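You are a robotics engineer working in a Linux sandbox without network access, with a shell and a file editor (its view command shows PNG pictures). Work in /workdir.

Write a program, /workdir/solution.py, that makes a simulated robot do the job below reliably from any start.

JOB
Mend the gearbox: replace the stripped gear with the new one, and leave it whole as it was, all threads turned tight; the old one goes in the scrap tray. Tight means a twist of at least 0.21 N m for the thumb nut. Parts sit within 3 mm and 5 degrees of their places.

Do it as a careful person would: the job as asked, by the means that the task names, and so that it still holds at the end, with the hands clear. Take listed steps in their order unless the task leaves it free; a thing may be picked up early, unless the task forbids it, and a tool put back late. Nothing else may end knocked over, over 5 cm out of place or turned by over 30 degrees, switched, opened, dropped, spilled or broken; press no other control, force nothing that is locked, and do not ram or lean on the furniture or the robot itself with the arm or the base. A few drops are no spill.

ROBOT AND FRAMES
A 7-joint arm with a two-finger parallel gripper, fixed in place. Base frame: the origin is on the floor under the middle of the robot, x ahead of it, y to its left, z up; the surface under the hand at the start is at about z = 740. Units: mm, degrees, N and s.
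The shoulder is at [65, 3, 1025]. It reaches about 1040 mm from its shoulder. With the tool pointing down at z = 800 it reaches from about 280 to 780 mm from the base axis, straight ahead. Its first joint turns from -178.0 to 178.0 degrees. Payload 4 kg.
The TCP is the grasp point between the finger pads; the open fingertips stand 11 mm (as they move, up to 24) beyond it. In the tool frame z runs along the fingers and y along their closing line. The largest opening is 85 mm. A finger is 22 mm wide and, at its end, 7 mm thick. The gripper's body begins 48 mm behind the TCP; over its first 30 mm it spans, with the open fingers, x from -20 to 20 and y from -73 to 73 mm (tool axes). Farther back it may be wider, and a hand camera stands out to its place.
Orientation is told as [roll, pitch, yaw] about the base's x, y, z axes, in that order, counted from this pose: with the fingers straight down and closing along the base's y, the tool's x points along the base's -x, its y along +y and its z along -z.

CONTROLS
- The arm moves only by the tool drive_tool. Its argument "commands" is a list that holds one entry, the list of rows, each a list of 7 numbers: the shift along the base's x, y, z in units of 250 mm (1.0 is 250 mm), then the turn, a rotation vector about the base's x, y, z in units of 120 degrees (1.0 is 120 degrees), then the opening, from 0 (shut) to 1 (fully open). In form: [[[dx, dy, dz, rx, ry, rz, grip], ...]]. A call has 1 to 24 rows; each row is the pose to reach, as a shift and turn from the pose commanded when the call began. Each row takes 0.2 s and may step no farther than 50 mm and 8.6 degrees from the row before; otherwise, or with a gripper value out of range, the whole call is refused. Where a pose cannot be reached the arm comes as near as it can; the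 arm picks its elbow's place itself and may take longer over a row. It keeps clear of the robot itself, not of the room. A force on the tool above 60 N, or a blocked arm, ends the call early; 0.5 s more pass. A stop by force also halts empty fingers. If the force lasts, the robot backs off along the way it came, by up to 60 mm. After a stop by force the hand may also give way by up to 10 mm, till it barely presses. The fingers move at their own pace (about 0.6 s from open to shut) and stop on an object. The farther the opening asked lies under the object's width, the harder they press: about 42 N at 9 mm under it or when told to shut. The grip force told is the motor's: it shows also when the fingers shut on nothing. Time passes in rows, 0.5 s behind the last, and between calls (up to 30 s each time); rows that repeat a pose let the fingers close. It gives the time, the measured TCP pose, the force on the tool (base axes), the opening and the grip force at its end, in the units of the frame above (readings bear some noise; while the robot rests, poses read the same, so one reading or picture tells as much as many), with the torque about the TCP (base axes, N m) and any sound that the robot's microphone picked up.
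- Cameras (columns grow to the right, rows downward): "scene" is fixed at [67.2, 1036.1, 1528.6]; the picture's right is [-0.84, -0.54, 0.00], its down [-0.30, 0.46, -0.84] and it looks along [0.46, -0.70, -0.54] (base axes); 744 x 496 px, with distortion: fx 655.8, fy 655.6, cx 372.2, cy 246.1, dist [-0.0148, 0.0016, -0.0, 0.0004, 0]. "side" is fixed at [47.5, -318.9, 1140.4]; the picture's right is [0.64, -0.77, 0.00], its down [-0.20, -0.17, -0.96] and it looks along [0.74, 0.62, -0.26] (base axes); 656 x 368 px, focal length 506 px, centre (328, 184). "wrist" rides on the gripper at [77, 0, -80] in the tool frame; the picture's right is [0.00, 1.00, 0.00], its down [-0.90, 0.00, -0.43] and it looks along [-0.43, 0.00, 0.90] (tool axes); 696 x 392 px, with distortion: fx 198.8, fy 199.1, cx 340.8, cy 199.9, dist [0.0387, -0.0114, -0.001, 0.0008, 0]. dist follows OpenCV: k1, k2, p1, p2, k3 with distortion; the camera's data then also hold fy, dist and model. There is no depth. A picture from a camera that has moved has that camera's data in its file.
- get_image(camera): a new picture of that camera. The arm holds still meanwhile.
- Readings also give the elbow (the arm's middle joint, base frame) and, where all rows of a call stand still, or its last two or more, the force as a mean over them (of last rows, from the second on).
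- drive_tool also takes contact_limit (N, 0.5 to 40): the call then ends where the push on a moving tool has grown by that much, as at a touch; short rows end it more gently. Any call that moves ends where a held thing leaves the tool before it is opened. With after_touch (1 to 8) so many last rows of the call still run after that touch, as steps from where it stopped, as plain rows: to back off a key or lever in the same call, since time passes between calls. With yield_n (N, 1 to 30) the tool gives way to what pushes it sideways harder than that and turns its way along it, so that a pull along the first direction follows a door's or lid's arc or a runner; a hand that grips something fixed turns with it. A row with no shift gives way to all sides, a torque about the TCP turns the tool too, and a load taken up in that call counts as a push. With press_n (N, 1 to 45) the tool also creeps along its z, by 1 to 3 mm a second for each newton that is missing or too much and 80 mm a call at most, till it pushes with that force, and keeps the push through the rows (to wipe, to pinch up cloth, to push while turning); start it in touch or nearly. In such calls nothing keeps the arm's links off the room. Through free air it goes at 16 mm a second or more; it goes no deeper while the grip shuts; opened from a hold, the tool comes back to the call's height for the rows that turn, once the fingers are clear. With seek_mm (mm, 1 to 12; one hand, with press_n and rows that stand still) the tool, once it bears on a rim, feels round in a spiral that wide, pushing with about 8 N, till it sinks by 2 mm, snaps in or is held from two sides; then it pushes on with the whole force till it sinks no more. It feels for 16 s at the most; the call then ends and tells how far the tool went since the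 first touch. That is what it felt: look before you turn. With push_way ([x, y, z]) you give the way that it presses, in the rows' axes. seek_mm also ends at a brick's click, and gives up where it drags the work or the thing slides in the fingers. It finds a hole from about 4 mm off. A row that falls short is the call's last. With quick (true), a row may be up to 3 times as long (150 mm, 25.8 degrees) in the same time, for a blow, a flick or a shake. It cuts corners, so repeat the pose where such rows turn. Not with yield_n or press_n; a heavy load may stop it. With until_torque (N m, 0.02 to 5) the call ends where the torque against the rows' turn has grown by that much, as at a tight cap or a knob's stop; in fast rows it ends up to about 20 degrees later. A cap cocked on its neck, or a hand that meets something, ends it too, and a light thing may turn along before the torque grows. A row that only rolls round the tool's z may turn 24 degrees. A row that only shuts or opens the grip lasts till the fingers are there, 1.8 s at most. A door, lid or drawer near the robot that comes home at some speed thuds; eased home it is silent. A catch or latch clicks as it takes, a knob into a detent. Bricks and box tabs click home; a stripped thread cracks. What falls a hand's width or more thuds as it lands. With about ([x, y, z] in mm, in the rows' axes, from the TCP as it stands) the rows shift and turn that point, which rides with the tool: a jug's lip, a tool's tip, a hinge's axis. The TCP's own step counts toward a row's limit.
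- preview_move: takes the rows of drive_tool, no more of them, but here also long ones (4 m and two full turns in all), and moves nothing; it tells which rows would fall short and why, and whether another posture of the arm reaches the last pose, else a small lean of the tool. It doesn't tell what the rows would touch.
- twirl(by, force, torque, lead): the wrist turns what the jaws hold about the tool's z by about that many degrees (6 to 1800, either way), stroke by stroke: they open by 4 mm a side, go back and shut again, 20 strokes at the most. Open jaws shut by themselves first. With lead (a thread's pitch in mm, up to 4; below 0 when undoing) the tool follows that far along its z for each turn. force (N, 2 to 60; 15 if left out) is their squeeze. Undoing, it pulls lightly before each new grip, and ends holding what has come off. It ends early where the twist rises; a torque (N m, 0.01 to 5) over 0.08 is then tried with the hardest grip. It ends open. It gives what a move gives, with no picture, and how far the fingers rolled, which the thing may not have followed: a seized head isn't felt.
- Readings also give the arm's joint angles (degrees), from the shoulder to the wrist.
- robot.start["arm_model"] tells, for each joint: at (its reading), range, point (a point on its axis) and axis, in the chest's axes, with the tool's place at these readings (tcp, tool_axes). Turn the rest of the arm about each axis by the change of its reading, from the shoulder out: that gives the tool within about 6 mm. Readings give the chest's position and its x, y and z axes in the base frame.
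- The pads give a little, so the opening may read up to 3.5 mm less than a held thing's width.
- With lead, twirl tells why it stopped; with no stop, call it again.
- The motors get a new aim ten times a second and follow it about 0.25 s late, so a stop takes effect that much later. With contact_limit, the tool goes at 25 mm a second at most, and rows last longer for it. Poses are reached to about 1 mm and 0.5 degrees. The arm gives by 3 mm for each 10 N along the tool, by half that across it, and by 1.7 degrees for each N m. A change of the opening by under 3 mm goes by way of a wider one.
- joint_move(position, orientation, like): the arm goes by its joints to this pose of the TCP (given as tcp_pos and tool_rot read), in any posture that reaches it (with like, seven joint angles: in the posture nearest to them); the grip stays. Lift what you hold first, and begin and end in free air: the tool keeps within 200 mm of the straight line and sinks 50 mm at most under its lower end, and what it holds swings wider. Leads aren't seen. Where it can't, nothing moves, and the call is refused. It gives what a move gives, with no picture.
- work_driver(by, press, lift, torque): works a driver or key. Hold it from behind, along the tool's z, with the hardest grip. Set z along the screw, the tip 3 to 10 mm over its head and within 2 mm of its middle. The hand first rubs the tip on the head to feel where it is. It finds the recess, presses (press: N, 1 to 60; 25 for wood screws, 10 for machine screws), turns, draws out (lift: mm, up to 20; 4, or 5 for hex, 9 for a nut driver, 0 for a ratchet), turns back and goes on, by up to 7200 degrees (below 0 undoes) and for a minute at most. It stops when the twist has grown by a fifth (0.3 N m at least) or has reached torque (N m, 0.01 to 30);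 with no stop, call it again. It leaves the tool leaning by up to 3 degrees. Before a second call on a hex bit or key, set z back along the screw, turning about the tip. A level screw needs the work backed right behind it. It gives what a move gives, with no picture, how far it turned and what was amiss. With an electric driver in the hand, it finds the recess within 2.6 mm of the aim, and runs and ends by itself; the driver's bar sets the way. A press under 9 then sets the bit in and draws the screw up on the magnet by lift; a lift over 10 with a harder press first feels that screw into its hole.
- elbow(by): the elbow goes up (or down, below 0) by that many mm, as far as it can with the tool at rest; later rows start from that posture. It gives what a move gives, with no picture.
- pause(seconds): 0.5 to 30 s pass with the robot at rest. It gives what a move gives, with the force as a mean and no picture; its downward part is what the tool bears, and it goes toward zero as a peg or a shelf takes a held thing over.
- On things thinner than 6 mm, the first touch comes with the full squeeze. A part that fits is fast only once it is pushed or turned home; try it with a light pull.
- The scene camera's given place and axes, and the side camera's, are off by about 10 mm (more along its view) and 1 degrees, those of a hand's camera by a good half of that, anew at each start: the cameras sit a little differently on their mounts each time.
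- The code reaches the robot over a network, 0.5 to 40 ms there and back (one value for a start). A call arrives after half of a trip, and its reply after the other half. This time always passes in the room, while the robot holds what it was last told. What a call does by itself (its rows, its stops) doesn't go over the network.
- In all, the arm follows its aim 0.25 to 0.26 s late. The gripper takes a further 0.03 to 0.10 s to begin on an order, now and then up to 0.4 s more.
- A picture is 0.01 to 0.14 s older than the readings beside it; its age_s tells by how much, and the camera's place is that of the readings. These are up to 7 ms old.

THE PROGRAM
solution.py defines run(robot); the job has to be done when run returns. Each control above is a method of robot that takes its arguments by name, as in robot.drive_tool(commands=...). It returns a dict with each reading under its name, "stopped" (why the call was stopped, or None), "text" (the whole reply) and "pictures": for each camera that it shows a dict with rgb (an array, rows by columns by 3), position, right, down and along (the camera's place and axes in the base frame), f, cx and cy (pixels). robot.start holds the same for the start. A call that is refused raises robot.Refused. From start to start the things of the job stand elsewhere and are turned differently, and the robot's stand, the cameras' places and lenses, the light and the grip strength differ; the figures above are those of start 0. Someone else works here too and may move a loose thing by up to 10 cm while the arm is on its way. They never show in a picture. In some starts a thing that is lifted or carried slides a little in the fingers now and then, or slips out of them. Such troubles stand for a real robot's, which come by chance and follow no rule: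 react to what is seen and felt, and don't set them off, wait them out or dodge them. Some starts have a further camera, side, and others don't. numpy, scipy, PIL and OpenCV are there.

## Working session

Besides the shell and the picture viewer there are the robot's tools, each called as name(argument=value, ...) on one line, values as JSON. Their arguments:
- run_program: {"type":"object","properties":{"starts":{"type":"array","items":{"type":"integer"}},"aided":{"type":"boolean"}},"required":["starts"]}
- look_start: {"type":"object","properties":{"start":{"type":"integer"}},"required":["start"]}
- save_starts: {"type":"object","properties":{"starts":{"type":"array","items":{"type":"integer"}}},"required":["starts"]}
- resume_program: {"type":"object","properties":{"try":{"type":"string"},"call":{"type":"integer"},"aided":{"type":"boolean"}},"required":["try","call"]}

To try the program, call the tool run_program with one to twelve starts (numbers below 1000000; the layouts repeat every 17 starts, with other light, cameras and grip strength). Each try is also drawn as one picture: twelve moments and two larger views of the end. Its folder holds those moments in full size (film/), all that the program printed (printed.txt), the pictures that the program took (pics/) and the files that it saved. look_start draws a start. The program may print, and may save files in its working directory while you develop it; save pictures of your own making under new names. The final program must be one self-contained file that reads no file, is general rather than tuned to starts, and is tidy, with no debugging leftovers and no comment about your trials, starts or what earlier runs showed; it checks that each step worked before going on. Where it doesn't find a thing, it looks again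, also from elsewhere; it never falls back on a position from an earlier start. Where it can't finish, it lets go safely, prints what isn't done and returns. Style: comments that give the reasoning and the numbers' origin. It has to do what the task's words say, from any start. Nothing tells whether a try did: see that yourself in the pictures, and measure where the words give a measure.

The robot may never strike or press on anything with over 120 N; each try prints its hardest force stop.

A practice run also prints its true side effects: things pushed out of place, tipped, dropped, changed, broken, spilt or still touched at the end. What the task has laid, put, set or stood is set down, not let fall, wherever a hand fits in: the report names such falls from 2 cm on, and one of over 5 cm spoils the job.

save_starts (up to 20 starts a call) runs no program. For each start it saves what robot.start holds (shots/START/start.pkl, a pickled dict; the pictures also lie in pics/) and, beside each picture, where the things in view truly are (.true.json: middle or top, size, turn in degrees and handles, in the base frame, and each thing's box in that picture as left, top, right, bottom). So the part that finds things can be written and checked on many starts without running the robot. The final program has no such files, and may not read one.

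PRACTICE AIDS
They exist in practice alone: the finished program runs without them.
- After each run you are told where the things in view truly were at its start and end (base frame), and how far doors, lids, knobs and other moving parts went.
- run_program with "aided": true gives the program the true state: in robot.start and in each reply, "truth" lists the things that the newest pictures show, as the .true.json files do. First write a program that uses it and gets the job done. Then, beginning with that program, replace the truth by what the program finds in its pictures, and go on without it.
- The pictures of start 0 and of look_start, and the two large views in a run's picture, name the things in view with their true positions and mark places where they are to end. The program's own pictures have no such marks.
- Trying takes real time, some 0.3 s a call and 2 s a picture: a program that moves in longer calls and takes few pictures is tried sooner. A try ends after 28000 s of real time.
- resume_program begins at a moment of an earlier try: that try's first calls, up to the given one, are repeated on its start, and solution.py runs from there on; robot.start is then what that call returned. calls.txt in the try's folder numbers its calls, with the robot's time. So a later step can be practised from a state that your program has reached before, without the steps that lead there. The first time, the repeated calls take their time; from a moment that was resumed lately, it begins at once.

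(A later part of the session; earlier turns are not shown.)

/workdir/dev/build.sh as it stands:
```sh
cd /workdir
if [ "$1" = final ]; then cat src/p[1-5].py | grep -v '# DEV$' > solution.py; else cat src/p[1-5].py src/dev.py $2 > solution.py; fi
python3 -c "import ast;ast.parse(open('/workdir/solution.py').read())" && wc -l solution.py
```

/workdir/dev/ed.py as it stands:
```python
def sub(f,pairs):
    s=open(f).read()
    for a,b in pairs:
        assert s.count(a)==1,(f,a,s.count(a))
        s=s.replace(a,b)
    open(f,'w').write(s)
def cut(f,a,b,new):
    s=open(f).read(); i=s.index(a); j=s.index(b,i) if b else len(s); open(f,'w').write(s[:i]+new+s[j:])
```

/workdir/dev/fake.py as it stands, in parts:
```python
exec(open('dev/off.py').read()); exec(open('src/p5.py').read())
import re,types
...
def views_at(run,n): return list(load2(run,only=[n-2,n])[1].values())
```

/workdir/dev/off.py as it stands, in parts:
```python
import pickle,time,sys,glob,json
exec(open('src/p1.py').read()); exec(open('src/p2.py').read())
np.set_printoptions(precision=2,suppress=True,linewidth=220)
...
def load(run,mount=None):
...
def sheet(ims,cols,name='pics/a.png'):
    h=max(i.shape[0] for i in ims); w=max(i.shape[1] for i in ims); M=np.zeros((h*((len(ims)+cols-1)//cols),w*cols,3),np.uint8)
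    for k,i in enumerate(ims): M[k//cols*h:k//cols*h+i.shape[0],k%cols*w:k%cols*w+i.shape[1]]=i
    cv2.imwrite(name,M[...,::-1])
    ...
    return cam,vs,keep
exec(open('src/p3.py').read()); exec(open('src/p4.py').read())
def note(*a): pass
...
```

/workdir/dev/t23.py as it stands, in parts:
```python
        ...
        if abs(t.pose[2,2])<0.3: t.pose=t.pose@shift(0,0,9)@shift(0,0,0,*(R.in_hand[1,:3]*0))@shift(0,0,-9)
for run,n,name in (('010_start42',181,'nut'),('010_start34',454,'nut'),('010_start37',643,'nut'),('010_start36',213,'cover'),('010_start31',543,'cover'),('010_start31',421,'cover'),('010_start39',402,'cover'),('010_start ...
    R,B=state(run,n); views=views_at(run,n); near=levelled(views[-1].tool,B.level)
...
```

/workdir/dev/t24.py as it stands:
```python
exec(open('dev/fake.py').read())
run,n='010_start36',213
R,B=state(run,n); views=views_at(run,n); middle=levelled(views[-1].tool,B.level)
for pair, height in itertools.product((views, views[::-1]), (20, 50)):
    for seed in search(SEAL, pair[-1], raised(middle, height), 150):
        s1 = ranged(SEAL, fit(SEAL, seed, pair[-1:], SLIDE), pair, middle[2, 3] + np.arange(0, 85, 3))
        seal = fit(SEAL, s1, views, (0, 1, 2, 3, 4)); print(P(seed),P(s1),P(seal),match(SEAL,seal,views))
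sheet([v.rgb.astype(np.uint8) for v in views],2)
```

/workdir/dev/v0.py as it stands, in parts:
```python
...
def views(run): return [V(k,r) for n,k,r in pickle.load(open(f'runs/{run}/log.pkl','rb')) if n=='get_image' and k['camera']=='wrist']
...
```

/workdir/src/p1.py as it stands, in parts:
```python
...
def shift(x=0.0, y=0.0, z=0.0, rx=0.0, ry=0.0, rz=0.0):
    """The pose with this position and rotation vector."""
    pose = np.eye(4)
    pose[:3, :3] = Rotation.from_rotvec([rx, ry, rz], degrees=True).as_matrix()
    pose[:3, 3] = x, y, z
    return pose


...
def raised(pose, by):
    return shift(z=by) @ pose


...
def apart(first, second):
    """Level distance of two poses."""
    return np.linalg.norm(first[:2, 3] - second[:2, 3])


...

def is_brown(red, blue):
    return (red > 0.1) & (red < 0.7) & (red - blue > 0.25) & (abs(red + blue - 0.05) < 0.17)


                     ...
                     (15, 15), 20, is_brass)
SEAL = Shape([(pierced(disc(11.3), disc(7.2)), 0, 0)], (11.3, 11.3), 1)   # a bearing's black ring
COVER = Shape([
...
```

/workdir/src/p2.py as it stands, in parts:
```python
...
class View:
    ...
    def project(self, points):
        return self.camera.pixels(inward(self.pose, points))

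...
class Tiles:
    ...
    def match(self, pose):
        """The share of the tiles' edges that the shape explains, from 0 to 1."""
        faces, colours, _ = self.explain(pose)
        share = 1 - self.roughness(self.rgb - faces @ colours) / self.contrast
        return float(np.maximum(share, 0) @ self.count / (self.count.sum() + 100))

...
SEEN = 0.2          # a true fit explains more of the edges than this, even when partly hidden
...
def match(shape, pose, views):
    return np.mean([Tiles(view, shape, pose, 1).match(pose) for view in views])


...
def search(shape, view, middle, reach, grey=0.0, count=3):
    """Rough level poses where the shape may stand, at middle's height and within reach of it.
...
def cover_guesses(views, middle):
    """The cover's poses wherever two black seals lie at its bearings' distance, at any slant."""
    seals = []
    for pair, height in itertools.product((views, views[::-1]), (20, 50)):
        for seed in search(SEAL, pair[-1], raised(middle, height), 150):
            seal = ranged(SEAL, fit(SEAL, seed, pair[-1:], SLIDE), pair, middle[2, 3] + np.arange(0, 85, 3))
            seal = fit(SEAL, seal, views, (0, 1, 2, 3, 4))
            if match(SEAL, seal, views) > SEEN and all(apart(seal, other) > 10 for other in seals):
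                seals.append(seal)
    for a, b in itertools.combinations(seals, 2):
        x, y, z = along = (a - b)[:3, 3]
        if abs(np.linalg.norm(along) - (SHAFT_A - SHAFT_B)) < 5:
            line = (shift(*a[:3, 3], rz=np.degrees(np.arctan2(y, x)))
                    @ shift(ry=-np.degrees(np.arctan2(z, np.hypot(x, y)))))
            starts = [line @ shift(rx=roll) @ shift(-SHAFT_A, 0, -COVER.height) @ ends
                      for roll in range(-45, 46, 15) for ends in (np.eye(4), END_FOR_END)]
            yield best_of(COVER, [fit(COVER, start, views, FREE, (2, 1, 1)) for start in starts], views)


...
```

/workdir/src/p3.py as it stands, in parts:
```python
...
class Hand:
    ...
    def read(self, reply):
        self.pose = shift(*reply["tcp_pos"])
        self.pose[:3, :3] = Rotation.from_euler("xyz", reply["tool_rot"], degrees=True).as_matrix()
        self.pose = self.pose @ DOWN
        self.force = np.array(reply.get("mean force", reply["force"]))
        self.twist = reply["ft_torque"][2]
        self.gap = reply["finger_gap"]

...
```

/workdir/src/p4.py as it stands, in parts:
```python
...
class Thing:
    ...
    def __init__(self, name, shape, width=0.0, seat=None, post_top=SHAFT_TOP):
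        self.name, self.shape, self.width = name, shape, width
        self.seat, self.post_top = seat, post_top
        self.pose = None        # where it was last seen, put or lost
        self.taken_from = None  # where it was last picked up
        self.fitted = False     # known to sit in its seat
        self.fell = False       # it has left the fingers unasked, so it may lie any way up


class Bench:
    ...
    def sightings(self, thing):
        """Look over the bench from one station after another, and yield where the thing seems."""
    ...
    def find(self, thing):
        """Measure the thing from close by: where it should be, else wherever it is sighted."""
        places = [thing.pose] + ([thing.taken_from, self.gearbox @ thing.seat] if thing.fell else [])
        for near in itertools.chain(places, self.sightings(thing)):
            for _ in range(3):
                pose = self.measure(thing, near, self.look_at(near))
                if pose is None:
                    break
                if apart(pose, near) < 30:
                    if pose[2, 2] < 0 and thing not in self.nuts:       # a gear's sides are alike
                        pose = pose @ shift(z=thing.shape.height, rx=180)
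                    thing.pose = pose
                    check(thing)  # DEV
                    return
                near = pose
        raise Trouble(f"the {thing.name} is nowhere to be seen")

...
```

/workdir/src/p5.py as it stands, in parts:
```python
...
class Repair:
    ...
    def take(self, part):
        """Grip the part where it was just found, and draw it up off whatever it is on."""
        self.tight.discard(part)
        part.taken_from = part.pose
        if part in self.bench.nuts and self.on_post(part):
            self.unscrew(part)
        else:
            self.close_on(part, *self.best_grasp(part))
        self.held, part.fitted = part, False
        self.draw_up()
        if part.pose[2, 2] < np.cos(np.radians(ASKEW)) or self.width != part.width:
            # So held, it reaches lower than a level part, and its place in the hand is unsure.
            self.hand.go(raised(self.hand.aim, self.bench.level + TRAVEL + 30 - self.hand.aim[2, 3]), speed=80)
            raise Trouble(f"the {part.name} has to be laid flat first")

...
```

View /workdir/pics/a.png

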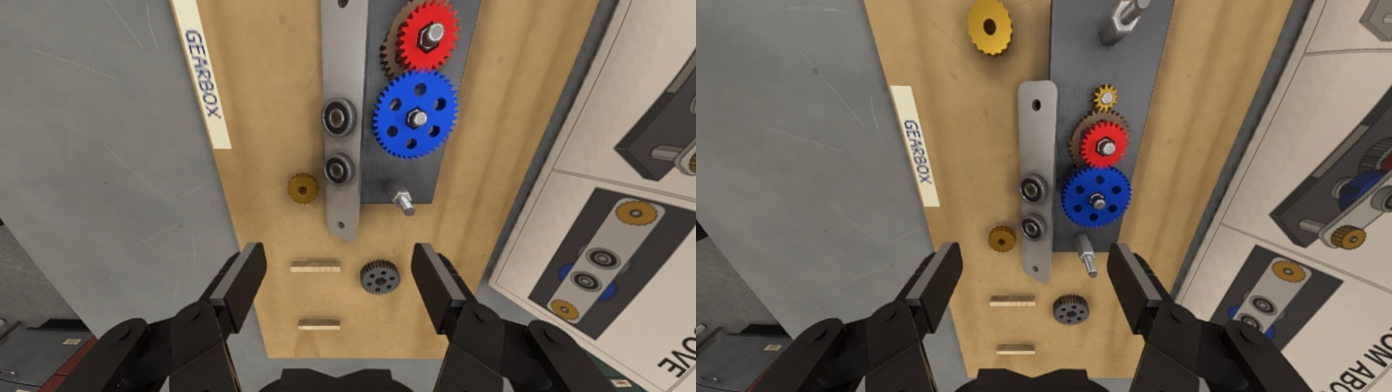

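```bash
cd /workdir; python3 - <<'E'
exec(open('dev/ed.py').read())
sub('src/p1.py',[('''def is_brown(''','''def is_dull(red, blue):
    return (abs(red) < 0.4) & (abs(blue) < 0.4)


def is_brown('''),("(11.3, 11.3), 1)   # a","(11.3, 11.3), 1, is_dull)  # a")])
sub('src/p2.py',[('raised(middle, height), 150):','raised(middle, height), 150, count=5):'),('if match(SEAL, seal, views) > SEEN and all(apart(seal, other) > 10 for other in seals):','if match(SEAL, seal, views) > SEEN / 2 and all(abs(seal - other).max() > 5 for other in seals):')])
E
sed -i 's/height), 150)/height), 150, count=5)/' dev/t24.py; python3 dev/t24.py; python3 dev/t23.py | tail -n +14
```

```text
[642.1  -42.9  771.83   0.     0.  ] [646.27 -43.4  760.83   0.     0.  ] [645.06 -43.54 760.59   0.17  10.65] 0.08561366703361273
[637.3   -8.1  771.83   0.     0.  ] [636.78  -8.74 775.83   0.     0.  ] [636.29  -8.78 777.42  -0.02   3.81] 0.06419467180967331
[ 585.7  -118.5   771.83    0.      0.  ] [ 585.29 -117.51  772.83    0.      0.  ] [ 585.64 -116.9   773.36    0.74   19.08] 0.2699471563100815
[ 493.3  -124.5   771.83    0.      0.  ] [ 508.71 -109.58  799.83    0.      0.  ] [ 507.84 -108.76  797.31    0.72   15.82] 0.1017216257750988
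[494.5  -46.5  771.83   0.     0.  ] [484.61 -47.09 757.83   0.     0.  ] [483.33 -46.03 757.05  -0.97  19.24] 0.16451825946569443
[633.7  -42.9  801.83   0.     0.  ] [642.71 -42.34 772.83   0.     0.  ] [642.16 -43.65 776.8    0.22  15.98] 0.0619439035654068
[ 589.3  -102.9   801.83    0.      0.  ] [ 589.13 -113.99  772.83    0.      0.  ] [ 588.69 -113.03  770.38   -0.32   15.03] 0.21527571231126785
[627.7  -14.1  801.83   0.     0.  ] [629.74 -10.74 790.83   0.     0.  ] [629.52 -11.25 794.58   0.1   10.77] 0.04124532267451286
[ 615.7  -153.3   801.83    0.      0.  ] [ 614.93 -146.62  808.83    0.      0.  ] [ 614.68 -143.47  811.13    0.04    2.27] 0.07516108267009258
[ 589.3  -137.7   801.83    0.      0.  ] [ 589.68 -127.    814.83    0.      0.  ] [ 589.84 -124.56  820.96   -0.09    9.53] 0.11571643874049187
[ 585.7  -117.3   771.83    0.      0.  ] [ 585.37 -116.82  775.83    0.      0.  ] [ 585.55 -116.89  773.64    0.65   17.18] 0.2699534446001053
[ 585.7  -159.3   771.83    0.      0.  ] [ 585.35 -159.35  772.83    0.      0.  ] [ 586.47 -158.97  772.8     2.43   35.21] 0.44304482638835907
[ 493.3  -131.7   771.83    0.      0.  ] [ 486.88 -131.49  763.83    0.      0.  ] [ 484.94 -130.45  762.08    0.28    6.25] 0.09493597969412804
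[ 649.3  -185.7   771.83    0.      0.  ] [ 652.31 -191.09  760.83    0.      0.  ] [ 652.49 -190.84  760.82   -0.07    8.47] 0.07131601497530937
[ 666.1  -180.9   771.83    0.      0.  ] [ 664.66 -178.8   772.83    0.      0.  ] [ 662.84 -175.97  775.44    0.02    6.48] 0.08095634542405605
[ 588.1  -117.3   801.83    0.      0.  ] [ 587.79 -117.11  802.83    0.      0.  ] [ 588.23 -116.89  806.47   -0.35    9.66] 0.1210358552634716
[ 589.3  -148.5   801.83    0.      0.  ] [ 589.21 -154.7   778.83    0.      0.  ] [ 588.71 -156.3   776.52    0.03   16.59] 0.1609247848391533
[ 652.9  -166.5   801.83    0.      0.  ] [ 640.72 -156.18  823.83    0.      0.  ] [ 638.66 -153.62  825.36   -0.93   19.25] 0.0826633870601654
[ 510.1  -126.9   801.83    0.      0.  ] [ 510.25 -128.02  802.83    0.      0.  ] [ 513.7  -126.46  809.1    -0.01    8.41] 0.1080062985420227
[ 615.7  -165.3   801.83    0.      0.  ] [ 615.84 -168.09  796.83    0.      0.  ] [ 615.85 -168.26  795.09    0.32   16.85] 0.11749345064163208
010_start37 643 nut
  -> [578.17  14.02 765.68   0.     0.  ] [ 0. -0. -1.] [578.17  14.02 759.08] [([578.0, 14.0, 758.0], -3.0, 180), ([639.0, -176.0, 808.0], -119.0, 0)] 0.5s
    grasp thumb nut 174.69 [585.35  14.07 780.89 180.4   -0.19  28.  ] [28.5, 42.5]
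    park [ 559.14    0.86  766.54 -134.96   90.  ] [550.42 -11.61 773.72 235.04  50.81 -35.53]
  up now 0.00 7.1s
    grasp thumb nut 47.45 [565.39   9.8  785.14 235.04  -4.92   3.44] [28.5, 42.5]
    park [559.13  15.86 758.06 120.04  40.  ] [554.47  21.4  778.37 130.04 -33.69 -28.31]
  up now 0.77 0.9s
010_start36 213 cover
      candidate cover [644.31 -98.47 794.09 -89.69  20.11] [0.14 0.18] [0.   0.01]
      seals [0.06 0.05]
      candidate cover [ 607.51 -133.31  750.44  -31.89   10.52] [0.11 0.08] [ 0.04 -0.06]
      seals [0.02 0.25]
      candidate cover [ 593.9  -133.61  761.52   89.9    33.46] [0.65 0.68] [ 0.05 -0.09]
      seals [0.46 0.44]
      rested [0.66 0.33 0.34]
  -> [ 593.9  -133.61  761.52   89.9    33.46] [-0.55  0.    0.83] [ 590.26 -133.59  767.03] [([590.0, -134.0, 767.0], -90.0, 33)] 9.2s
    grasp cover 68.99 [ 581.72 -137.97  781.63  179.89   -0.22  -29.45] [70.5, 77.5]
    park [ 559.87 -340.09  761.83   89.98    0.  ] [ 560.79 -344.54  785.31  179.98    0.      4.  ]
  up now 1.00 0.2s
010_start31 543 cover
      candidate cover [696.66 -91.01 753.72  57.71  13.57] [0.43 0.39] [ 0.02 -0.04]
      seals [0.15 0.12]
      candidate cover [697.26 -90.   757.96  58.24  23.14] [0.71 0.69] [ 0.01 -0.04]
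      seals [0.43 0.49]
      rested [0.7  0.27 0.29]
  -> [697.26 -90.01 757.93  58.24  23.09] [ 0.34 -0.2   0.92] [699.49 -91.33 764.  ] [([699.0, -91.0, 765.0], -122.0, 24)] 8.6s
    grasp cover 81.89 [701.1  -97.41 781.75 148.29   5.49   9.64] [70.5, 84.5]
    park [ 660.04 -140.23  761.41   90.03    0.  ] [ 657.28 -144.68  786.09  180.03    0.01  -12.  ]
  up now 1.00 0.2s
010_start31 421 cover
      candidate cover [ 655.7  -116.99  761.16   89.49    0.18] [0.76 0.73] [ 0.01 -0.04]
      seals [0.59 0.5 ]
      rested [0.75 0.75 0.75]
  -> [ 655.71 -116.98  761.41   89.49    0.  ] [0. 0. 1.] [ 655.71 -116.98  768.01] [([655.0, -117.0, 768.0], -91.0, 0)] 1.1s
    grasp cover -27.76 [ 655.81 -105.98  780.93  269.49    0.      0.  ] [36, 50]
    park [ 660.04 -140.23  761.41   90.03    0.  ] [ 660.03 -129.23  780.94  270.03    0.      0.  ]
  up now 1.00 0.5s
010_start39 402 cover
      candidate cover [640.84 -49.01 790.18 -90.34   6.41] [0.16 0.14] [ 0.01 -0.01]
      seals [0.08 0.08]
      candidate cover [638.27 -36.93 758.59  -1.21   4.15] [0.06 0.04] [ 0.17 -0.38]
      seals [0.04 0.06]
      candidate cover [643.01  35.89 765.02  88.15  13.83] [0.11 0.13] [ 0.16 -0.04]
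      seals [0.09 0.13]
      candidate cover [ 622.73 -154.52  776.93   12.49   63.61] [0.2  0.12] [ 0.13 -0.26]
      seals [0.09 0.13]
      candidate cover [652.81  23.48 793.59 -83.49  47.48] [0.11 0.11] [ 0.02 -0.02]
      seals [0.03 0.03]Traceback (most recent call last):
  File "/workdir/dev/t23.py", line 13, in <module>
    print('  ->',P(t.pose),t.pose[:3,2],outward(t.pose,(0,0,6.6)),[(o['centre'],o['yaw'],o['tilt']) for o in views[-1].truth if name in o['name']],'%.1fs'%(time.time()-t0))
                 ~^^^^^^^^
  File "<string>", line 18, in P
TypeError: 'NoneType' object is not subscriptable
```

```bash
cd /workdir; python3 - <<'E'
exec(open('dev/ed.py').read())
sub('src/p4.py',[('''        self.taken_from = None  # where it was last picked up
''',''),
('''        """Measure the thing from close by: where it should be, else wherever it is sighted."""
        places = [thing.pose] + ([thing.taken_from, self.gearbox @ thing.seat] if thing.fell else [])
        for near in itertools.chain(places, self.sightings(thing)):
''','''        """Measure the thing from close by: where it should be, else wherever it is sighted.
        From afar a fallen one may be hidden or strange, so last the whole board is combed."""
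        comb = [self.board @ shift(x, y) for x in range(-300, 301, 100) for y in (-40, 90) if thing.fell]
        comb.sort(key=lambda place: apart(place, thing.pose))
        for near in itertools.chain([thing.pose], self.sightings(thing), comb):
''')])
sub('src/p5.py',[('''        part.taken_from = part.pose
''','')])
s=open('dev/t23.py').read().replace("('010_start39',402,'cover'),","").replace("('010_start42',181,'nut'),('010_start34',454,'nut'),('010_start37',643,'nut'),('010_start36',213,'cover'),('010_start31',543,'cover'),('010_start31',421,'cover'),",""); open('dev/t23b.py','w').write(s)
E
python3 dev/t23b.py; sh dev/build.sh dev src/x3.py
```

```text
010_start39 200 cover
      candidate cover [ 566.46 -280.11  763.27   89.52    9.29] [0.55 0.49] [ 0.02 -0.04]
      seals [0.18 0.1 ]
      candidate cover [ 566.35 -278.06  761.79   89.69    0.3 ] [0.74 0.76] [ 0.01 -0.03]
      seals [0.59 0.56]
      rested [0.75 0.75 0.75]
  -> [ 566.38 -278.08  761.76   89.69    0.  ] [0. 0. 1.] [ 566.38 -278.08  768.36] [([567.0, -278.0, 768.0], -90.0, 0)] 7.5s
    grasp cover -27.99 [ 566.44 -267.08  781.29  269.69    0.      0.  ] [36, 50]
    park [ 560.28 -289.49  761.76   89.89    0.  ] [ 560.3  -278.49  781.29  269.89    0.      0.  ]
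  up now 1.00 0.6s
010_start39 462 cover
      candidate cover [ 600.12 -148.81  746.18   96.32    7.32] [0.13 0.17] [ 0.05 -0.09]
      seals [0.05 0.34]
      candidate cover [ 590.02 -148.31  751.42  116.15    0.18] [0.77 0.76] [ 0.01 -0.03]
      seals [0.59 0.54]
      rested [0.76 0.76 0.77]
  -> [ 590.03 -148.29  751.76  116.15    0.  ] [0. 0. 1.] [ 590.03 -148.29  758.36] [([590.0, -149.0, 758.0], -64.0, 0)] 8.1s
    grasp cover 41.28 [ 591.99 -152.29  774.51  206.15    0.      0.  ] [70.5, 84.5]
    park [ 560.28 -289.49  761.76   89.89    0.  ] [ 560.27 -293.94  784.51  179.89    0.      0.  ]
  up now 1.00 0.6s
1611 solution.py
```

run_program(starts=[3,8,12,14,15,19], aided=true)

```text
start 3: the program ran to its end; ended at 1534 s after 944 calls; force stops 0; side effects: none; picture: runs/011_start3/film.png
truly, at the start (base frame, mm): new gear middle [742.0, -61.0, 758.0], turned -139.0 degrees; small gear middle [640.0, -74.0, 788.0], turned -90.0 degrees; large gear middle [640.0, -116.0, 788.0], turned -90.0 degrees; gearbox cover middle [640.0, -90.0, 803.0], turned -90.0 degrees; thumb nut middle [640.0, -4.0, 808.0], turned -90.0 degrees; thumb nut middle [640.0, -176.0, 808.0], turned -90.0 degrees; stripped gear middle [640.0, -74.0, 776.0], turned -90.0 degrees; scrap tray top [695.0, 125.0, 755.0], turned -90.0 degrees; gearbox base middle [640.0, -90.0, 784.0], turned -90.0 degrees; gearbox kit board middle [620.0, -90.0, 751.0], turned -90.0 degrees
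truly, at the end (base frame, mm): new gear middle [529.0, 88.0, 758.0], turned 30.0 degrees; small gear middle [543.0, -77.0, 758.0], turned 150.0 degrees; large gear middle [650.0, -255.0, 758.0], turned -90.0 degrees; gearbox cover middle [725.0, -211.0, 758.0], turned -90.0 degrees; thumb nut middle [560.0, 30.0, 758.0], turned 88.0 degrees; thumb nut middle [542.0, -182.0, 758.0], turned -63.0 degrees; stripped gear middle [694.0, 125.0, 762.0], turned -155.0 degrees; scrap tray top [695.0, 125.0, 755.0], turned -90.0 degrees; scrap tray middle [695.0, 125.0, 765.0], turned -90.0 degrees; gearbox kit board middle [620.0, -90.0, 751.0], turned -90.0 degrees; gearbox base middle [640.0, -90.0, 784.0], turned -90.0 degrees; drive gearbox leaflet middle [890.0, -75.0, 873.0], turned -90.0 degrees
The gearbox is mended and the stripped gear lies in the scrap tray.
calls 943 clock 1534.2 real 2121 cpu 254 troubles 22 pecks 0

start 8: the program ran to its end; ended at 1288 s after 797 calls; force stops 0; side effects: none; picture: runs/011_start8/film.png
truly, at the start (base frame, mm): new gear middle [801.0, -12.0, 758.0], turned -5.0 degrees; small gear middle [690.0, -24.0, 788.0], turned -90.0 degrees; large gear middle [690.0, -65.0, 788.0], turned -90.0 degrees; gearbox cover middle [690.0, -40.0, 803.0], turned -90.0 degrees; thumb nut middle [690.0, 46.0, 808.0], turned -90.0 degrees; thumb nut middle [690.0, -126.0, 808.0], turned -90.0 degrees; stripped gear middle [690.0, -24.0, 776.0], turned -90.0 degrees; scrap tray top [745.0, 175.0, 755.0], turned -90.0 degrees
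truly, at the end (base frame, mm): new gear middle [640.0, 170.0, 758.0], turned 75.0 degrees; gear spacer middle [690.0, -65.0, 776.0], turned -90.0 degrees; small gear middle [596.0, 20.0, 758.0], turned -90.0 degrees; large gear middle [565.0, 140.0, 758.0], turned -90.0 degrees; gearbox cover middle [610.0, -320.0, 768.0], turned -90.0 degrees; thumb nut middle [610.0, 87.0, 758.0], turned 36.0 degrees; thumb nut middle [595.0, -130.0, 758.0], turned -12.0 degrees; stripped gear middle [745.0, 175.0, 762.0], turned -167.0 degrees; scrap tray top [745.0, 175.0, 755.0], turned -90.0 degrees; scrap tray middle [745.0, 175.0, 765.0], turned -90.0 degrees; gearbox base middle [690.0, -40.0, 784.0], turned -90.0 degrees; gearbox kit board middle [670.0, -40.0, 751.0], turned -90.0 degrees; drive gearbox leaflet middle [935.0, -40.0, 873.0], turned -90.0 degrees
The gearbox is mended and the stripped gear lies in the scrap tray.
calls 797 clock 1288.3 real 1759 cpu 190 troubles 10 pecks 0

start 12: the program ran to its end; ended at 1442 s after 818 calls; force stops 0; side effects: none; picture: runs/011_start12/film.png
truly, at the start (base frame, mm): new gear middle [725.0, -174.0, 758.0], turned 50.0 degrees; large gear middle [640.0, -66.0, 788.0], turned -90.0 degrees; gearbox cover middle [640.0, -40.0, 803.0], turned -90.0 degrees; thumb nut middle [640.0, 46.0, 808.0], turned -90.0 degrees; thumb nut middle [640.0, -126.0, 808.0], turned -90.0 degrees; stripped gear middle [640.0, -24.0, 776.0], turned -90.0 degrees; scrap tray top [695.0, 175.0, 755.0], turned -90.0 degrees
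truly, at the end (base frame, mm): new gear middle [589.0, 124.0, 758.0], turned 120.0 degrees; gear spacer middle [640.0, -65.0, 776.0], turned -90.0 degrees; small gear middle [543.0, -26.0, 758.0], turned 15.0 degrees; large gear middle [649.0, -235.0, 758.0], turned -150.0 degrees; gearbox cover middle [724.0, -10.0, 758.0], turned -90.0 degrees; thumb nut middle [559.0, 49.0, 758.0], turned 72.0 degrees; thumb nut middle [553.0, -132.0, 758.0], turned 2.0 degrees; stripped gear middle [696.0, 174.0, 762.0], turned -91.0 degrees; scrap tray top [695.0, 175.0, 755.0], turned -90.0 degrees; scrap tray middle [695.0, 175.0, 765.0], turned -90.0 degrees; gearbox base middle [639.0, -40.0, 784.0], turned -90.0 degrees; gearbox kit board middle [620.0, -40.0, 751.0], turned -90.0 degrees; drive gearbox leaflet middle [893.0, -39.0, 873.0], turned -88.0 degrees
The gearbox is mended and the stripped gear lies in the scrap tray.
calls 818 clock 1442.1 real 2086 cpu 327 troubles 8 pecks 0

start 14: the program ran to its end; ended at 1332 s after 801 calls; force stops 0; side effects: none; picture: runs/011_start14/film.png
truly, at the start (base frame, mm): new gear middle [708.0, -62.0, 758.0], turned 11.0 degrees; small gear middle [740.0, 126.0, 788.0], turned -90.0 degrees; large gear middle [740.0, 84.0, 788.0], turned -90.0 degrees; gearbox cover middle [740.0, 110.0, 803.0], turned -90.0 degrees; thumb nut middle [740.0, 196.0, 808.0], turned -90.0 degrees; thumb nut middle [740.0, 24.0, 808.0], turned -90.0 degrees; stripped gear middle [740.0, 126.0, 776.0], turned -90.0 degrees; scrap tray top [795.0, 325.0, 755.0], turned -90.0 degrees
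truly, at the end (base frame, mm): new gear middle [720.0, -249.0, 758.0], turned 150.0 degrees; gear spacer middle [740.0, 85.0, 776.0], turned -90.0 degrees; small gear middle [641.0, 92.0, 758.0], turned -153.0 degrees; large gear middle [764.0, -116.0, 758.0], turned -135.0 degrees; gearbox cover middle [659.0, 379.0, 758.0], turned 90.0 degrees; thumb nut middle [659.0, 231.0, 758.0], turned 163.0 degrees; thumb nut middle [643.0, 19.0, 758.0], turned 27.0 degrees; stripped gear middle [790.0, 323.0, 762.0], turned -157.0 degrees; scrap tray top [795.0, 325.0, 755.0], turned -90.0 degrees; gearbox base middle [740.0, 110.0, 784.0], turned -90.0 degrees; gearbox kit board middle [720.0, 110.0, 751.0], turned -90.0 degrees; drive gearbox leaflet middle [985.0, 110.0, 873.0], turned -90.0 degrees
The gearbox is mended and the stripped gear lies in the scrap tray.
calls 801 clock 1331.7 real 1877 cpu 205 troubles 12 pecks 0

start 15: the program ran to its end; ended at 3884 s after 1491 calls; force stops 0; side effects: none; picture: runs/011_start15/film.png
truly, at the start (base frame, mm): new gear middle [555.0, -327.0, 758.0], turned 104.0 degrees; small gear middle [640.0, -174.0, 788.0], turned -90.0 degrees; large gear middle [640.0, -216.0, 788.0], turned -90.0 degrees; gearbox cover middle [640.0, -190.0, 803.0], turned -90.0 degrees; thumb nut middle [640.0, -104.0, 808.0], turned -90.0 degrees; thumb nut middle [640.0, -276.0, 808.0], turned -90.0 degrees; stripped gear middle [640.0, -174.0, 776.0], turned -90.0 degrees; scrap tray top [695.0, 25.0, 755.0], turned -90.0 degrees; scrap tray middle [695.0, 25.0, 765.0], turned -90.0 degrees
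truly, at the end (base frame, mm): new gear middle [555.0, -327.0, 758.0], turned 104.0 degrees; small gear middle [640.0, -174.0, 788.0], turned -90.0 degrees; large gear middle [640.0, -215.0, 788.0], turned -90.0 degrees; gearbox cover middle [585.0, -265.0, 768.0], turned -92.0 degrees; thumb nut middle [559.0, -100.0, 758.0], turned -51.0 degrees; thumb nut middle [560.0, -250.0, 760.0], turned -53.0 degrees; stripped gear middle [640.0, -174.0, 776.0], turned -90.0 degrees; scrap tray top [695.0, 25.0, 755.0], turned -90.0 degrees; scrap tray middle [695.0, 25.0, 765.0], turned -90.0 degrees; gearbox kit board middle [620.0, -190.0, 751.0], turned -90.0 degrees; gearbox base middle [640.0, -190.0, 784.0], turned -90.0 degrees
Could not drop cover: the cover is nowhere to be seen.
Not done: drop cover; drop cover; drop cover; fetch; take off small gear; drop small gear; drop small gear; drop small gear; fetch; take off large gear; drop large gear; drop large gear; fetch; scrap; drop new; drop new; fetch
calls 1491 clock 3883.9 real 5644 cpu 1996 troubles 20 pecks 0

start 19: the program ran to its end; ended at 1518 s after 880 calls; force stops 0; side effects: none; picture: runs/011_start19/film.png
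truly, at the start (base frame, mm): new gear middle [639.0, -301.0, 758.0], turned -100.0 degrees; small gear middle [640.0, -74.0, 788.0], turned -90.0 degrees; large gear middle [640.0, -116.0, 788.0], turned -90.0 degrees; gearbox cover middle [640.0, -90.0, 803.0], turned -90.0 degrees; thumb nut middle [640.0, -4.0, 808.0], turned -90.0 degrees; thumb nut middle [640.0, -176.0, 808.0], turned -90.0 degrees; stripped gear middle [640.0, -74.0, 776.0], turned -90.0 degrees; scrap tray top [695.0, 125.0, 755.0], turned -90.0 degrees
truly, at the end (base frame, mm): new gear middle [514.0, -64.0, 758.0], turned -150.0 degrees; gear spacer middle [640.0, -116.0, 776.0], turned -90.0 degrees; small gear middle [545.0, -121.0, 758.0], turned -29.0 degrees; large gear middle [649.0, -376.0, 758.0], turned 30.0 degrees; gearbox cover middle [513.0, 134.0, 758.0], turned -90.0 degrees; thumb nut middle [558.0, -2.0, 758.0], turned -51.0 degrees; thumb nut middle [549.0, -183.0, 758.0], turned -19.0 degrees; stripped gear middle [695.0, 124.0, 762.0], turned -95.0 degrees; scrap tray top [695.0, 125.0, 755.0], turned -90.0 degrees; gearbox kit board middle [620.0, -90.0, 751.0], turned -90.0 degrees; gearbox base middle [640.0, -90.0, 784.0], turned -90.0 degrees; scrap tray middle [695.0, 125.0, 765.0], turned -90.0 degrees; drive gearbox leaflet middle [885.0, -116.0, 873.0], turned -91.0 degrees
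The gearbox is mended and the stripped gear lies in the scrap tray.
calls 880 clock 1517.6 real 2167 cpu 358 troubles 14 pecks 0
```

```bash
cd /workdir; cat > dev/leaf.py <<'E'
import pickle,glob,sys,numpy as np
for d in sorted(sum((glob.glob(f'runs/{a}*') for a in sys.argv[1:]),[])):
    try: log,keep=pickle.load(open(d+'/views.pkl','rb'))
    except: continue
    last={}
    for e in log:
        for o in e['truth'] or []:
            if ('leaflet' in o['name'] or 'board' in o['name'] or 'base' in o['name'] or 'tray' in o['name']) and 'centre' in o:
                v=np.array([*o['centre'],o['yaw']]); k=o['name']
                if k in last and abs(v-last[k][0]).max()>1.5: print(d,k,'between',last[k][1],e['n'],last[k][0],v)
                last[k]=(v,e['n'])
E
python3 dev/leaf.py 007 008 009 010 011; for s in 3 8 12 14 19; do echo == $s; grep -E "trouble" runs/011_start$s/notes.txt | cut -c1-110 | sed 's/## *trouble://' ; done
```

```text
runs/010_start39 gearbox base between 440 448 [640. -40. 784. -90.] [650. -42. 784. -85.]
== 3
139 239  the thumb nut has to be laid flat first
153 266  the thumb nut has to be laid flat first
167 291  the thumb nut has to be laid flat first
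202 343  the thumb nut has to be laid flat first
217 372  the thumb nut has to be laid flat first
220 382  stopped in row 4: the held thing left the tool; the commanded pose is now the measured o
255 427  the fingers met something on their way to the thumb nut
267 455  the thumb nut has to be laid flat first
282 483  the thumb nut has to be laid flat first
296 511  the thumb nut has to be laid flat first
311 541  the thumb nut has to be laid flat first
430 750  the thumb nut has to be laid flat first
445 784  the thumb nut has to be laid flat first
495 855  stopped in row 7: the held thing left the tool; the commanded pose is now the measured o
514 886  the cover has to be laid flat first
529 909  stopped in row 2: the held thing left the tool; the commanded pose is now the measured o
578 982  the cover has to be laid flat first
614 1046  the cover has to be laid flat first
713 1188  the small gear has to be laid flat first
747 1234  the fingers shut to 0 mm, which is not the small gear
891 1437  row 1 steps farther than a row can; nothing moved
926 1506  the new gear has to be laid flat first
== 8
144 245  the thumb nut has to be laid flat first
200 322  the thumb nut has to be laid flat first
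319 526  the thumb nut has to be laid flat first
354 579  the thumb nut has to be laid flat first
368 609  the thumb nut has to be laid flat first
452 754  the cover has to be laid flat first
502 853  the cover has to be laid flat first
516 876  the cover has to be laid flat first
690 1118  the large gear has to be laid flat first
780 1257  the new gear has to be laid flat first
== 12
143 242  the thumb nut has to be laid flat first
157 267  the thumb nut has to be laid flat first
426 763  the cover has to be laid flat first
507 970  the cover has to be laid flat first
668 1201  the large gear has to be laid flat first
699 1246  the large gear has to be laid flat first
770 1369  the new gear has to be laid flat first
801 1414  the new gear has to be laid flat first
== 14
154 263  the fingers met something on their way to the thumb nut
155 264  the arm fell short of its aim
186 312  the thumb nut has to be laid flat first
200 342  the thumb nut has to be laid flat first
214 374  the thumb nut has to be laid flat first
332 595  the thumb nut has to be laid flat first
347 626  the thumb nut has to be laid flat first
464 794  the cover has to be laid flat first
495 844  the cover has to be laid flat first
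653 1063  the large gear has to be laid flat first
745 1215  the new gear has to be laid flat first
784 1298  the new gear has to be laid flat first
== 19
141 229  the fingers met something on their way to the thumb nut
194 294  the thumb nut has to be laid flat first
313 499  the thumb nut has to be laid flat first
328 526  the thumb nut has to be laid flat first
343 557  the thumb nut has to be laid flat first
358 588  the thumb nut has to be laid flat first
373 613  the thumb nut has to be laid flat first
410 669  the thumb nut has to be laid flat first
425 695  the thumb nut has to be laid flat first
490 801  the cover has to be laid flat first
534 908  the cover has to be laid flat first
615 1136  the cover has to be laid flat first
714 1276  the small gear has to be laid flat first
775 1366  the large gear has to be laid flat first
```

```bash
cd /workdir; python3 - <<'E'
import pickle,glob,numpy as np
for d in sorted(glob.glob('runs/009*')+glob.glob('runs/01*')):
    log,keep=pickle.load(open(d+'/views.pkl','rb'))
    L=[(e['n'],o['centre'],o['yaw']) for e in log for o in e['truth'] or [] if 'leaflet' in o['name'] and 'centre' in o]; b=[o['centre'] for e in log for o in e['truth'] or [] if 'board' in o['name'] and 'centre' in o][0]
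    print(d[5:],L[0][0],np.subtract(L[0][1],b)[:2],L[0][2],'->',L[-1][0],np.subtract(L[-1][1],b)[:2],L[-1][2])
E
show(){ grep -E "FOUND|grasp|##|park|outline" runs/011_start$1/notes.txt | awk -v a=$2 -v b=$3 '$1>=a && $1<=b' | sed 's/  */ /g' | cut -c1-135; }; show 3 125 320
```

```text
009_start1 2 [267.   7.] -90.0 -> 597 [267.   7.] -90.0
009_start20 2 [270.  15.] -90.0 -> 554 [270.  15.] -90.0
009_start21 2 [267.   2.] -89.0 -> 563 [267.   2.] -89.0
009_start22 2 [265.   0.] -90.0 -> 698 [265.   0.] -90.0
009_start23 2 [272.  37.] -90.0 -> 570 [272.  37.] -90.0
009_start25 2 [265.   0.] -90.0 -> 557 [265.   0.] -90.0
009_start26 2 [267.   6.] -91.0 -> 564 [267.   6.] -91.0
009_start28 2 [268.  14.] -90.0 -> 589 [268.  14.] -90.0
010_start29 2 [273.   2.] -88.0 -> 653 [273.   2.] -88.0
010_start30 2 [265.   0.] -90.0 -> 733 [265.   0.] -90.0
010_start31 2 [265.   0.] -90.0 -> 567 [265.   0.] -90.0
010_start32 2 [274. -13.] -88.0 -> 730 [274. -13.] -88.0
010_start33 2 [269.  -3.] -89.0 -> 750 [269.  -3.] -89.0
010_start34 2 [274.   9.] -89.0 -> 733 [274.   9.] -89.0
010_start36 2 [265. -26.] -91.0 -> 233 [265. -26.] -91.0
010_start37 2 [270.  15.] -90.0 -> 773 [270.  15.] -90.0
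010_start39 2 [265.   0.] -90.0 -> 498 [265.   0.] -90.0
010_start42 2 [265.   0.] -90.0 -> 361 [265.   0.] -90.0
011_start12 2 [273.   1.] -88.0 -> 810 [273.   1.] -88.0
011_start14 2 [265.   0.] -90.0 -> 793 [265.   0.] -90.0
011_start15 2 [274. -13.] -88.0 -> 1489 [274. -13.] -88.0
011_start19 2 [265. -26.] -91.0 -> 872 [265. -26.] -91.0
011_start3 2 [270.  15.] -90.0 -> 935 [270.  15.] -90.0
011_start8 2 [265.   0.] -90.0 -> 789 [265.   0.] -90.0
134 222 FOUND thumb nut [ 583.25 -184.06 765.29 90. 0. ] ERR [ 0.25 -0.06 0.39] yaw 8.0 true tilt 180
134 222 grasp thumb nut 183.03 [ 583.25 -184.06 778.54 185.61 -0. 0. ] [28.5, 42.5]
139 239 ## trouble: the thumb nut has to be laid flat first
140 240 park [ 544.65 -181.1 765.34 74.99 0.2 ] [ 544.66 -181.24 777.95 264.89 0.01 0.1 ]
148 251 FOUND thumb nut [ 546.76 -182.19 765.29 0. 0. ] ERR [-0.24 0.81 0.39] yaw 3.0 true tilt 180
148 251 grasp thumb nut 172.92 [ 546.71 -175. 780.5 270.45 -28. -0.22] [28.5, 42.5]
153 266 ## trouble: the thumb nut has to be laid flat first
154 268 park [ 544.65 -181.1 765.99 -45.01 90. ] [ 536.11 -193.32 774.27 235.04 50.73 -35.47]
162 281 outline [ 542.96 -182.72 764.53 55.93 87.59] [0.56 0.83 0.04] 0.29
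162 281 FOUND thumb nut [ 542.96 -182.72 764.53 55.93 87.59] ERR [-0.17 -0.01 -0.18] yaw -9.1 true tilt 90
162 281 grasp thumb nut 25.51 [ 550.82 -171.17 782.92 235.86 -12.85 8.82] [28.5, 42.5]
167 291 ## trouble: the thumb nut has to be laid flat first
168 292 park [ 544.65 -181.1 757.67 90.04 40. ] [ 544.68 -185.4 779.75 269.97 31.89 0.06]
176 303 FOUND thumb nut [ 545.14 -184.17 751.49 104.91 0. ] ERR [ 0.14 -0.17 0.39] yaw 7.9 true tilt 0
176 303 grasp thumb nut 32.35 [ 545.14 -184.17 777.69 274.91 0. 0. ] [28.5, 42.5]
183 314 ## DROPPED thumb nut
183 314 ## drop thumb nut
197 327 FOUND thumb nut [ 506.22 -187.6 765.29 0. 0. ] ERR [0.22 0.4 0.39] yaw -1.0 true tilt 180
197 327 grasp thumb nut 173.00 [ 505.64 -180.44 780.5 274.69 -27.91 -2.29] [28.5, 42.5]
202 343 ## trouble: the thumb nut has to be laid flat first
203 344 park [ 544.65 -181.1 767.69 149.81 90. ] [ 538.81 -197.07 773.34 249.98 58.31 -21.36]
211 357 outline [ 542.92 -182.31 765.11 65.9 87.94] [0.32 0.95 0.04] 0.29
211 357 FOUND thumb nut [ 542.92 -182.31 765.11 65.9 87.94] ERR [ 0.12 -0.77 0.36] yaw 4.9 true tilt 90
211 357 grasp thumb nut 28.30 [ 548.56 -170.18 784.24 72.67 -25.2 12.79] [28.5, 42.5]
217 372 ## trouble: the thumb nut has to be laid flat first
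218 374 park [ 544.65 -181.1 757.78 -105.07 30. ] [ 545.51 -171.97 778.56 264.92 -29.8 2.77]
220 382 ## trouble: stopped in row 4: the held thing left the tool; the commanded pose is now the measured one
231 392 FOUND thumb nut [ 527.43 -144.72 751.49 26.39 0. ] ERR [0.43 0.28 0.39] yaw 7.4 true tilt 0
231 392 grasp thumb nut 32.32 [ 527.43 -144.72 777.69 266.39 0. 0. ] [28.5, 42.5]
238 403 ## DROPPED thumb nut
238 403 ## fetch
252 415 FOUND thumb nut [ 602.03 -179.25 778.89 0. 0. ] ERR [ 0.03 0.75 -0.01] yaw -3.0 true tilt 180
252 415 grasp thumb nut 173.97 [ 607.76 -174.93 794.1 216.97 -16.84 22.37] [28.5, 42.5]
255 427 ## trouble: the fingers met something on their way to the thumb nut
260 432 FOUND thumb nut [ 601.94 -179.47 778.89 -153.43 0. ] ERR [-0.06 0.53 -0.01] yaw 3.6 true tilt 180
260 432 grasp thumb nut 175.66 [ 592.65 -186.41 791.75 36.8 16.77 -22.42] [28.5, 42.5]
267 455 ## trouble: the thumb nut has to be laid flat first
268 456 park [ 544.65 -181.1 765.99 74.81 90. ] [ 535.88 -193.52 777.12 234.89 50.57 -35.69]
277 473 outline [ 541.66 -180.32 765.34 52.5 88.6 ] [0.62 0.78 0.02] 0.25
277 473 FOUND thumb nut [ 541.66 -180.32 765.34 52.5 88.6 ] ERR [-0.05 0.08 0.51] yaw -8.5 true tilt 90
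277 473 grasp thumb nut 27.83 [ 550.78 -169.31 783.47 231.71 -12.43 11.04] [28.5, 42.5]
282 483 ## trouble: the thumb nut has to be laid flat first
283 485 park [ 544.65 -181.1 757.67 89.88 40. ] [ 544.59 -185.35 779.86 270.04 32. -0.13]
291 496 FOUND thumb nut [ 543.58 -184.81 765.29 180. 0. ] ERR [-0.42 -1.81 0.39] yaw 8.0 true tilt 0
291 496 grasp thumb nut 172.94 [ 543.79 -177.63 780.5 268.34 -27.99 0.81] [28.5, 42.5]
296 511 ## trouble: the thumb nut has to be laid flat first
297 512 park [ 544.65 -181.1 765.99 -135.01 90. ] [ 536.1 -193.31 773.4 235.02 50.88 -35.6 ]
305 526 outline [ 553.5 -170.03 764.94 -127.23 86.51] [-0.57 -0.82 -0.06] 0.33
305 526 FOUND thumb nut [ 553.5 -170.03 764.94 -127.23 86.51] ERR [-0.45 -0.67 -0.48] yaw 7.8 true tilt 90
305 526 grasp thumb nut 29.66 [ 546.2 -181.74 783.13 54.55 25.36 -15.21] [28.5, 42.5]
311 541 ## trouble: the thumb nut has to be laid flat first
312 543 park [ 544.65 -181.1 758.32 89.94 30. ] [ 544.62 -190.27 778.32 270.05 34.17 -0.07]
```

```bash
cd /workdir; cat > dev/t25.py <<'E'
exec(open('dev/fake.py').read())
rows=[]
for f in sorted(glob.glob('runs/009*/notes.txt')+glob.glob('runs/01[01]*/notes.txt')):
    L=open(f).read().split('\n')
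    for i,l in enumerate(L):
        if 'FOUND thumb' in l and 'rested' in L[i-1] and 'true tilt' in l:
            s=np.array(re.search(r'\[(.*)\]',L[i-1])[1].split(),float)*np.tile([.85,.92,1],2); t=int(l.split()[-1]); p=np.array(re.search(r'\[(.*?)\]',l)[1].split(),float)
            rows.append((f[5:-10],int(l.split()[0]),t,s[:3].max()-s[3:].max(),p,s))
print('upright',np.sort([r[3] for r in rows if r[2]<45])[:14],len(rows)); print('upturned',np.sort([r[3] for r in rows if r[2]>135]))
pickle.dump(rows,open('dev/nuts.pkl','wb'))
ims=[]
bad=sorted([r for r in rows if r[2]<45],key=lambda r:r[3])[:4]+sorted([r for r in rows if r[2]>135],key=lambda r:-r[3])[:4]
for r in bad:
    print(r)
    for v in views_at(r[0],r[1]):
        c=v.project(np.array([*r[4][:2],758 if r[4][2]<770 else r[4][2]])).astype(int); k=28
        im=cv2.copyMakeBorder(v.rgb.astype(np.uint8),k,k,k,k,0)[c[1]:c[1]+2*k,c[0]:c[0]+2*k]; ims.append(cv2.resize(im,None,fx=5,fy=5,interpolation=cv2.INTER_CUBIC))
sheet(ims,4)
E
python3 dev/t25.py
```

```text
upright [-0.1  -0.08  0.    0.03  0.04  0.04  0.04  0.04  0.05  0.05  0.05  0.05  0.05  0.05] 182
upturned [-0.17 -0.16 -0.16 -0.15 -0.15 -0.15 -0.15 -0.14 -0.13 -0.13 -0.13 -0.12 -0.12 -0.11 -0.11 -0.1  -0.1  -0.09 -0.08 -0.07 -0.07 -0.05]
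('011_start19', 338, 0, np.float64(-0.10050000000000003), array([557.02,  -5.59, 765.31,   0.  ,   0.  ]), array([0.4 , 0.08, 0.11, 0.37, 0.27, 0.5 ]))
('011_start3', 291, 0, np.float64(-0.08350000000000005), array([ 543.58, -184.81,  765.29,  180.  ,    0.  ]), array([0.25, 0.06, 0.09, 0.3 , 0.16, 0.33]))
('010_start30', 608, 0, np.float64(0.004400000000000015), array([ 639.67, -176.12,  801.01,   89.55,    0.  ]), array([0.37, 0.4 , 0.4 , 0.36, 0.4 , 0.22]))
('010_start34', 598, 0, np.float64(0.02999999999999997), array([639.22, 123.95, 801.34,  90.02,   0.  ]), array([0.43, 0.48, 0.49, 0.42, 0.46, 0.35]))
('010_start34', 471, 180, np.float64(-0.0484), array([583.59, 117.8 , 751.84,  40.89,   0.  ]), array([0.37, 0.44, 0.41, 0.4 , 0.45, 0.49]))
('011_start8', 349, 180, np.float64(-0.06840000000000002), array([544.09,  56.22, 765.85,   0.  ,   0.  ]), array([0.4 , 0.44, 0.4 , 0.43, 0.47, 0.51]))
('010_start37', 627, 180, np.float64(-0.06999999999999995), array([584.89,  -3.76, 751.88,  11.59,   0.  ]), array([0.47, 0.51, 0.55, 0.53, 0.59, 0.62]))
('011_start15', 184, 180, np.float64(-0.08039999999999997), array([ 559.55, -249.03,  765.76,  180.  ,    0.  ]), array([0.32, 0.35, 0.33, 0.37, 0.4 , 0.43]))
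```

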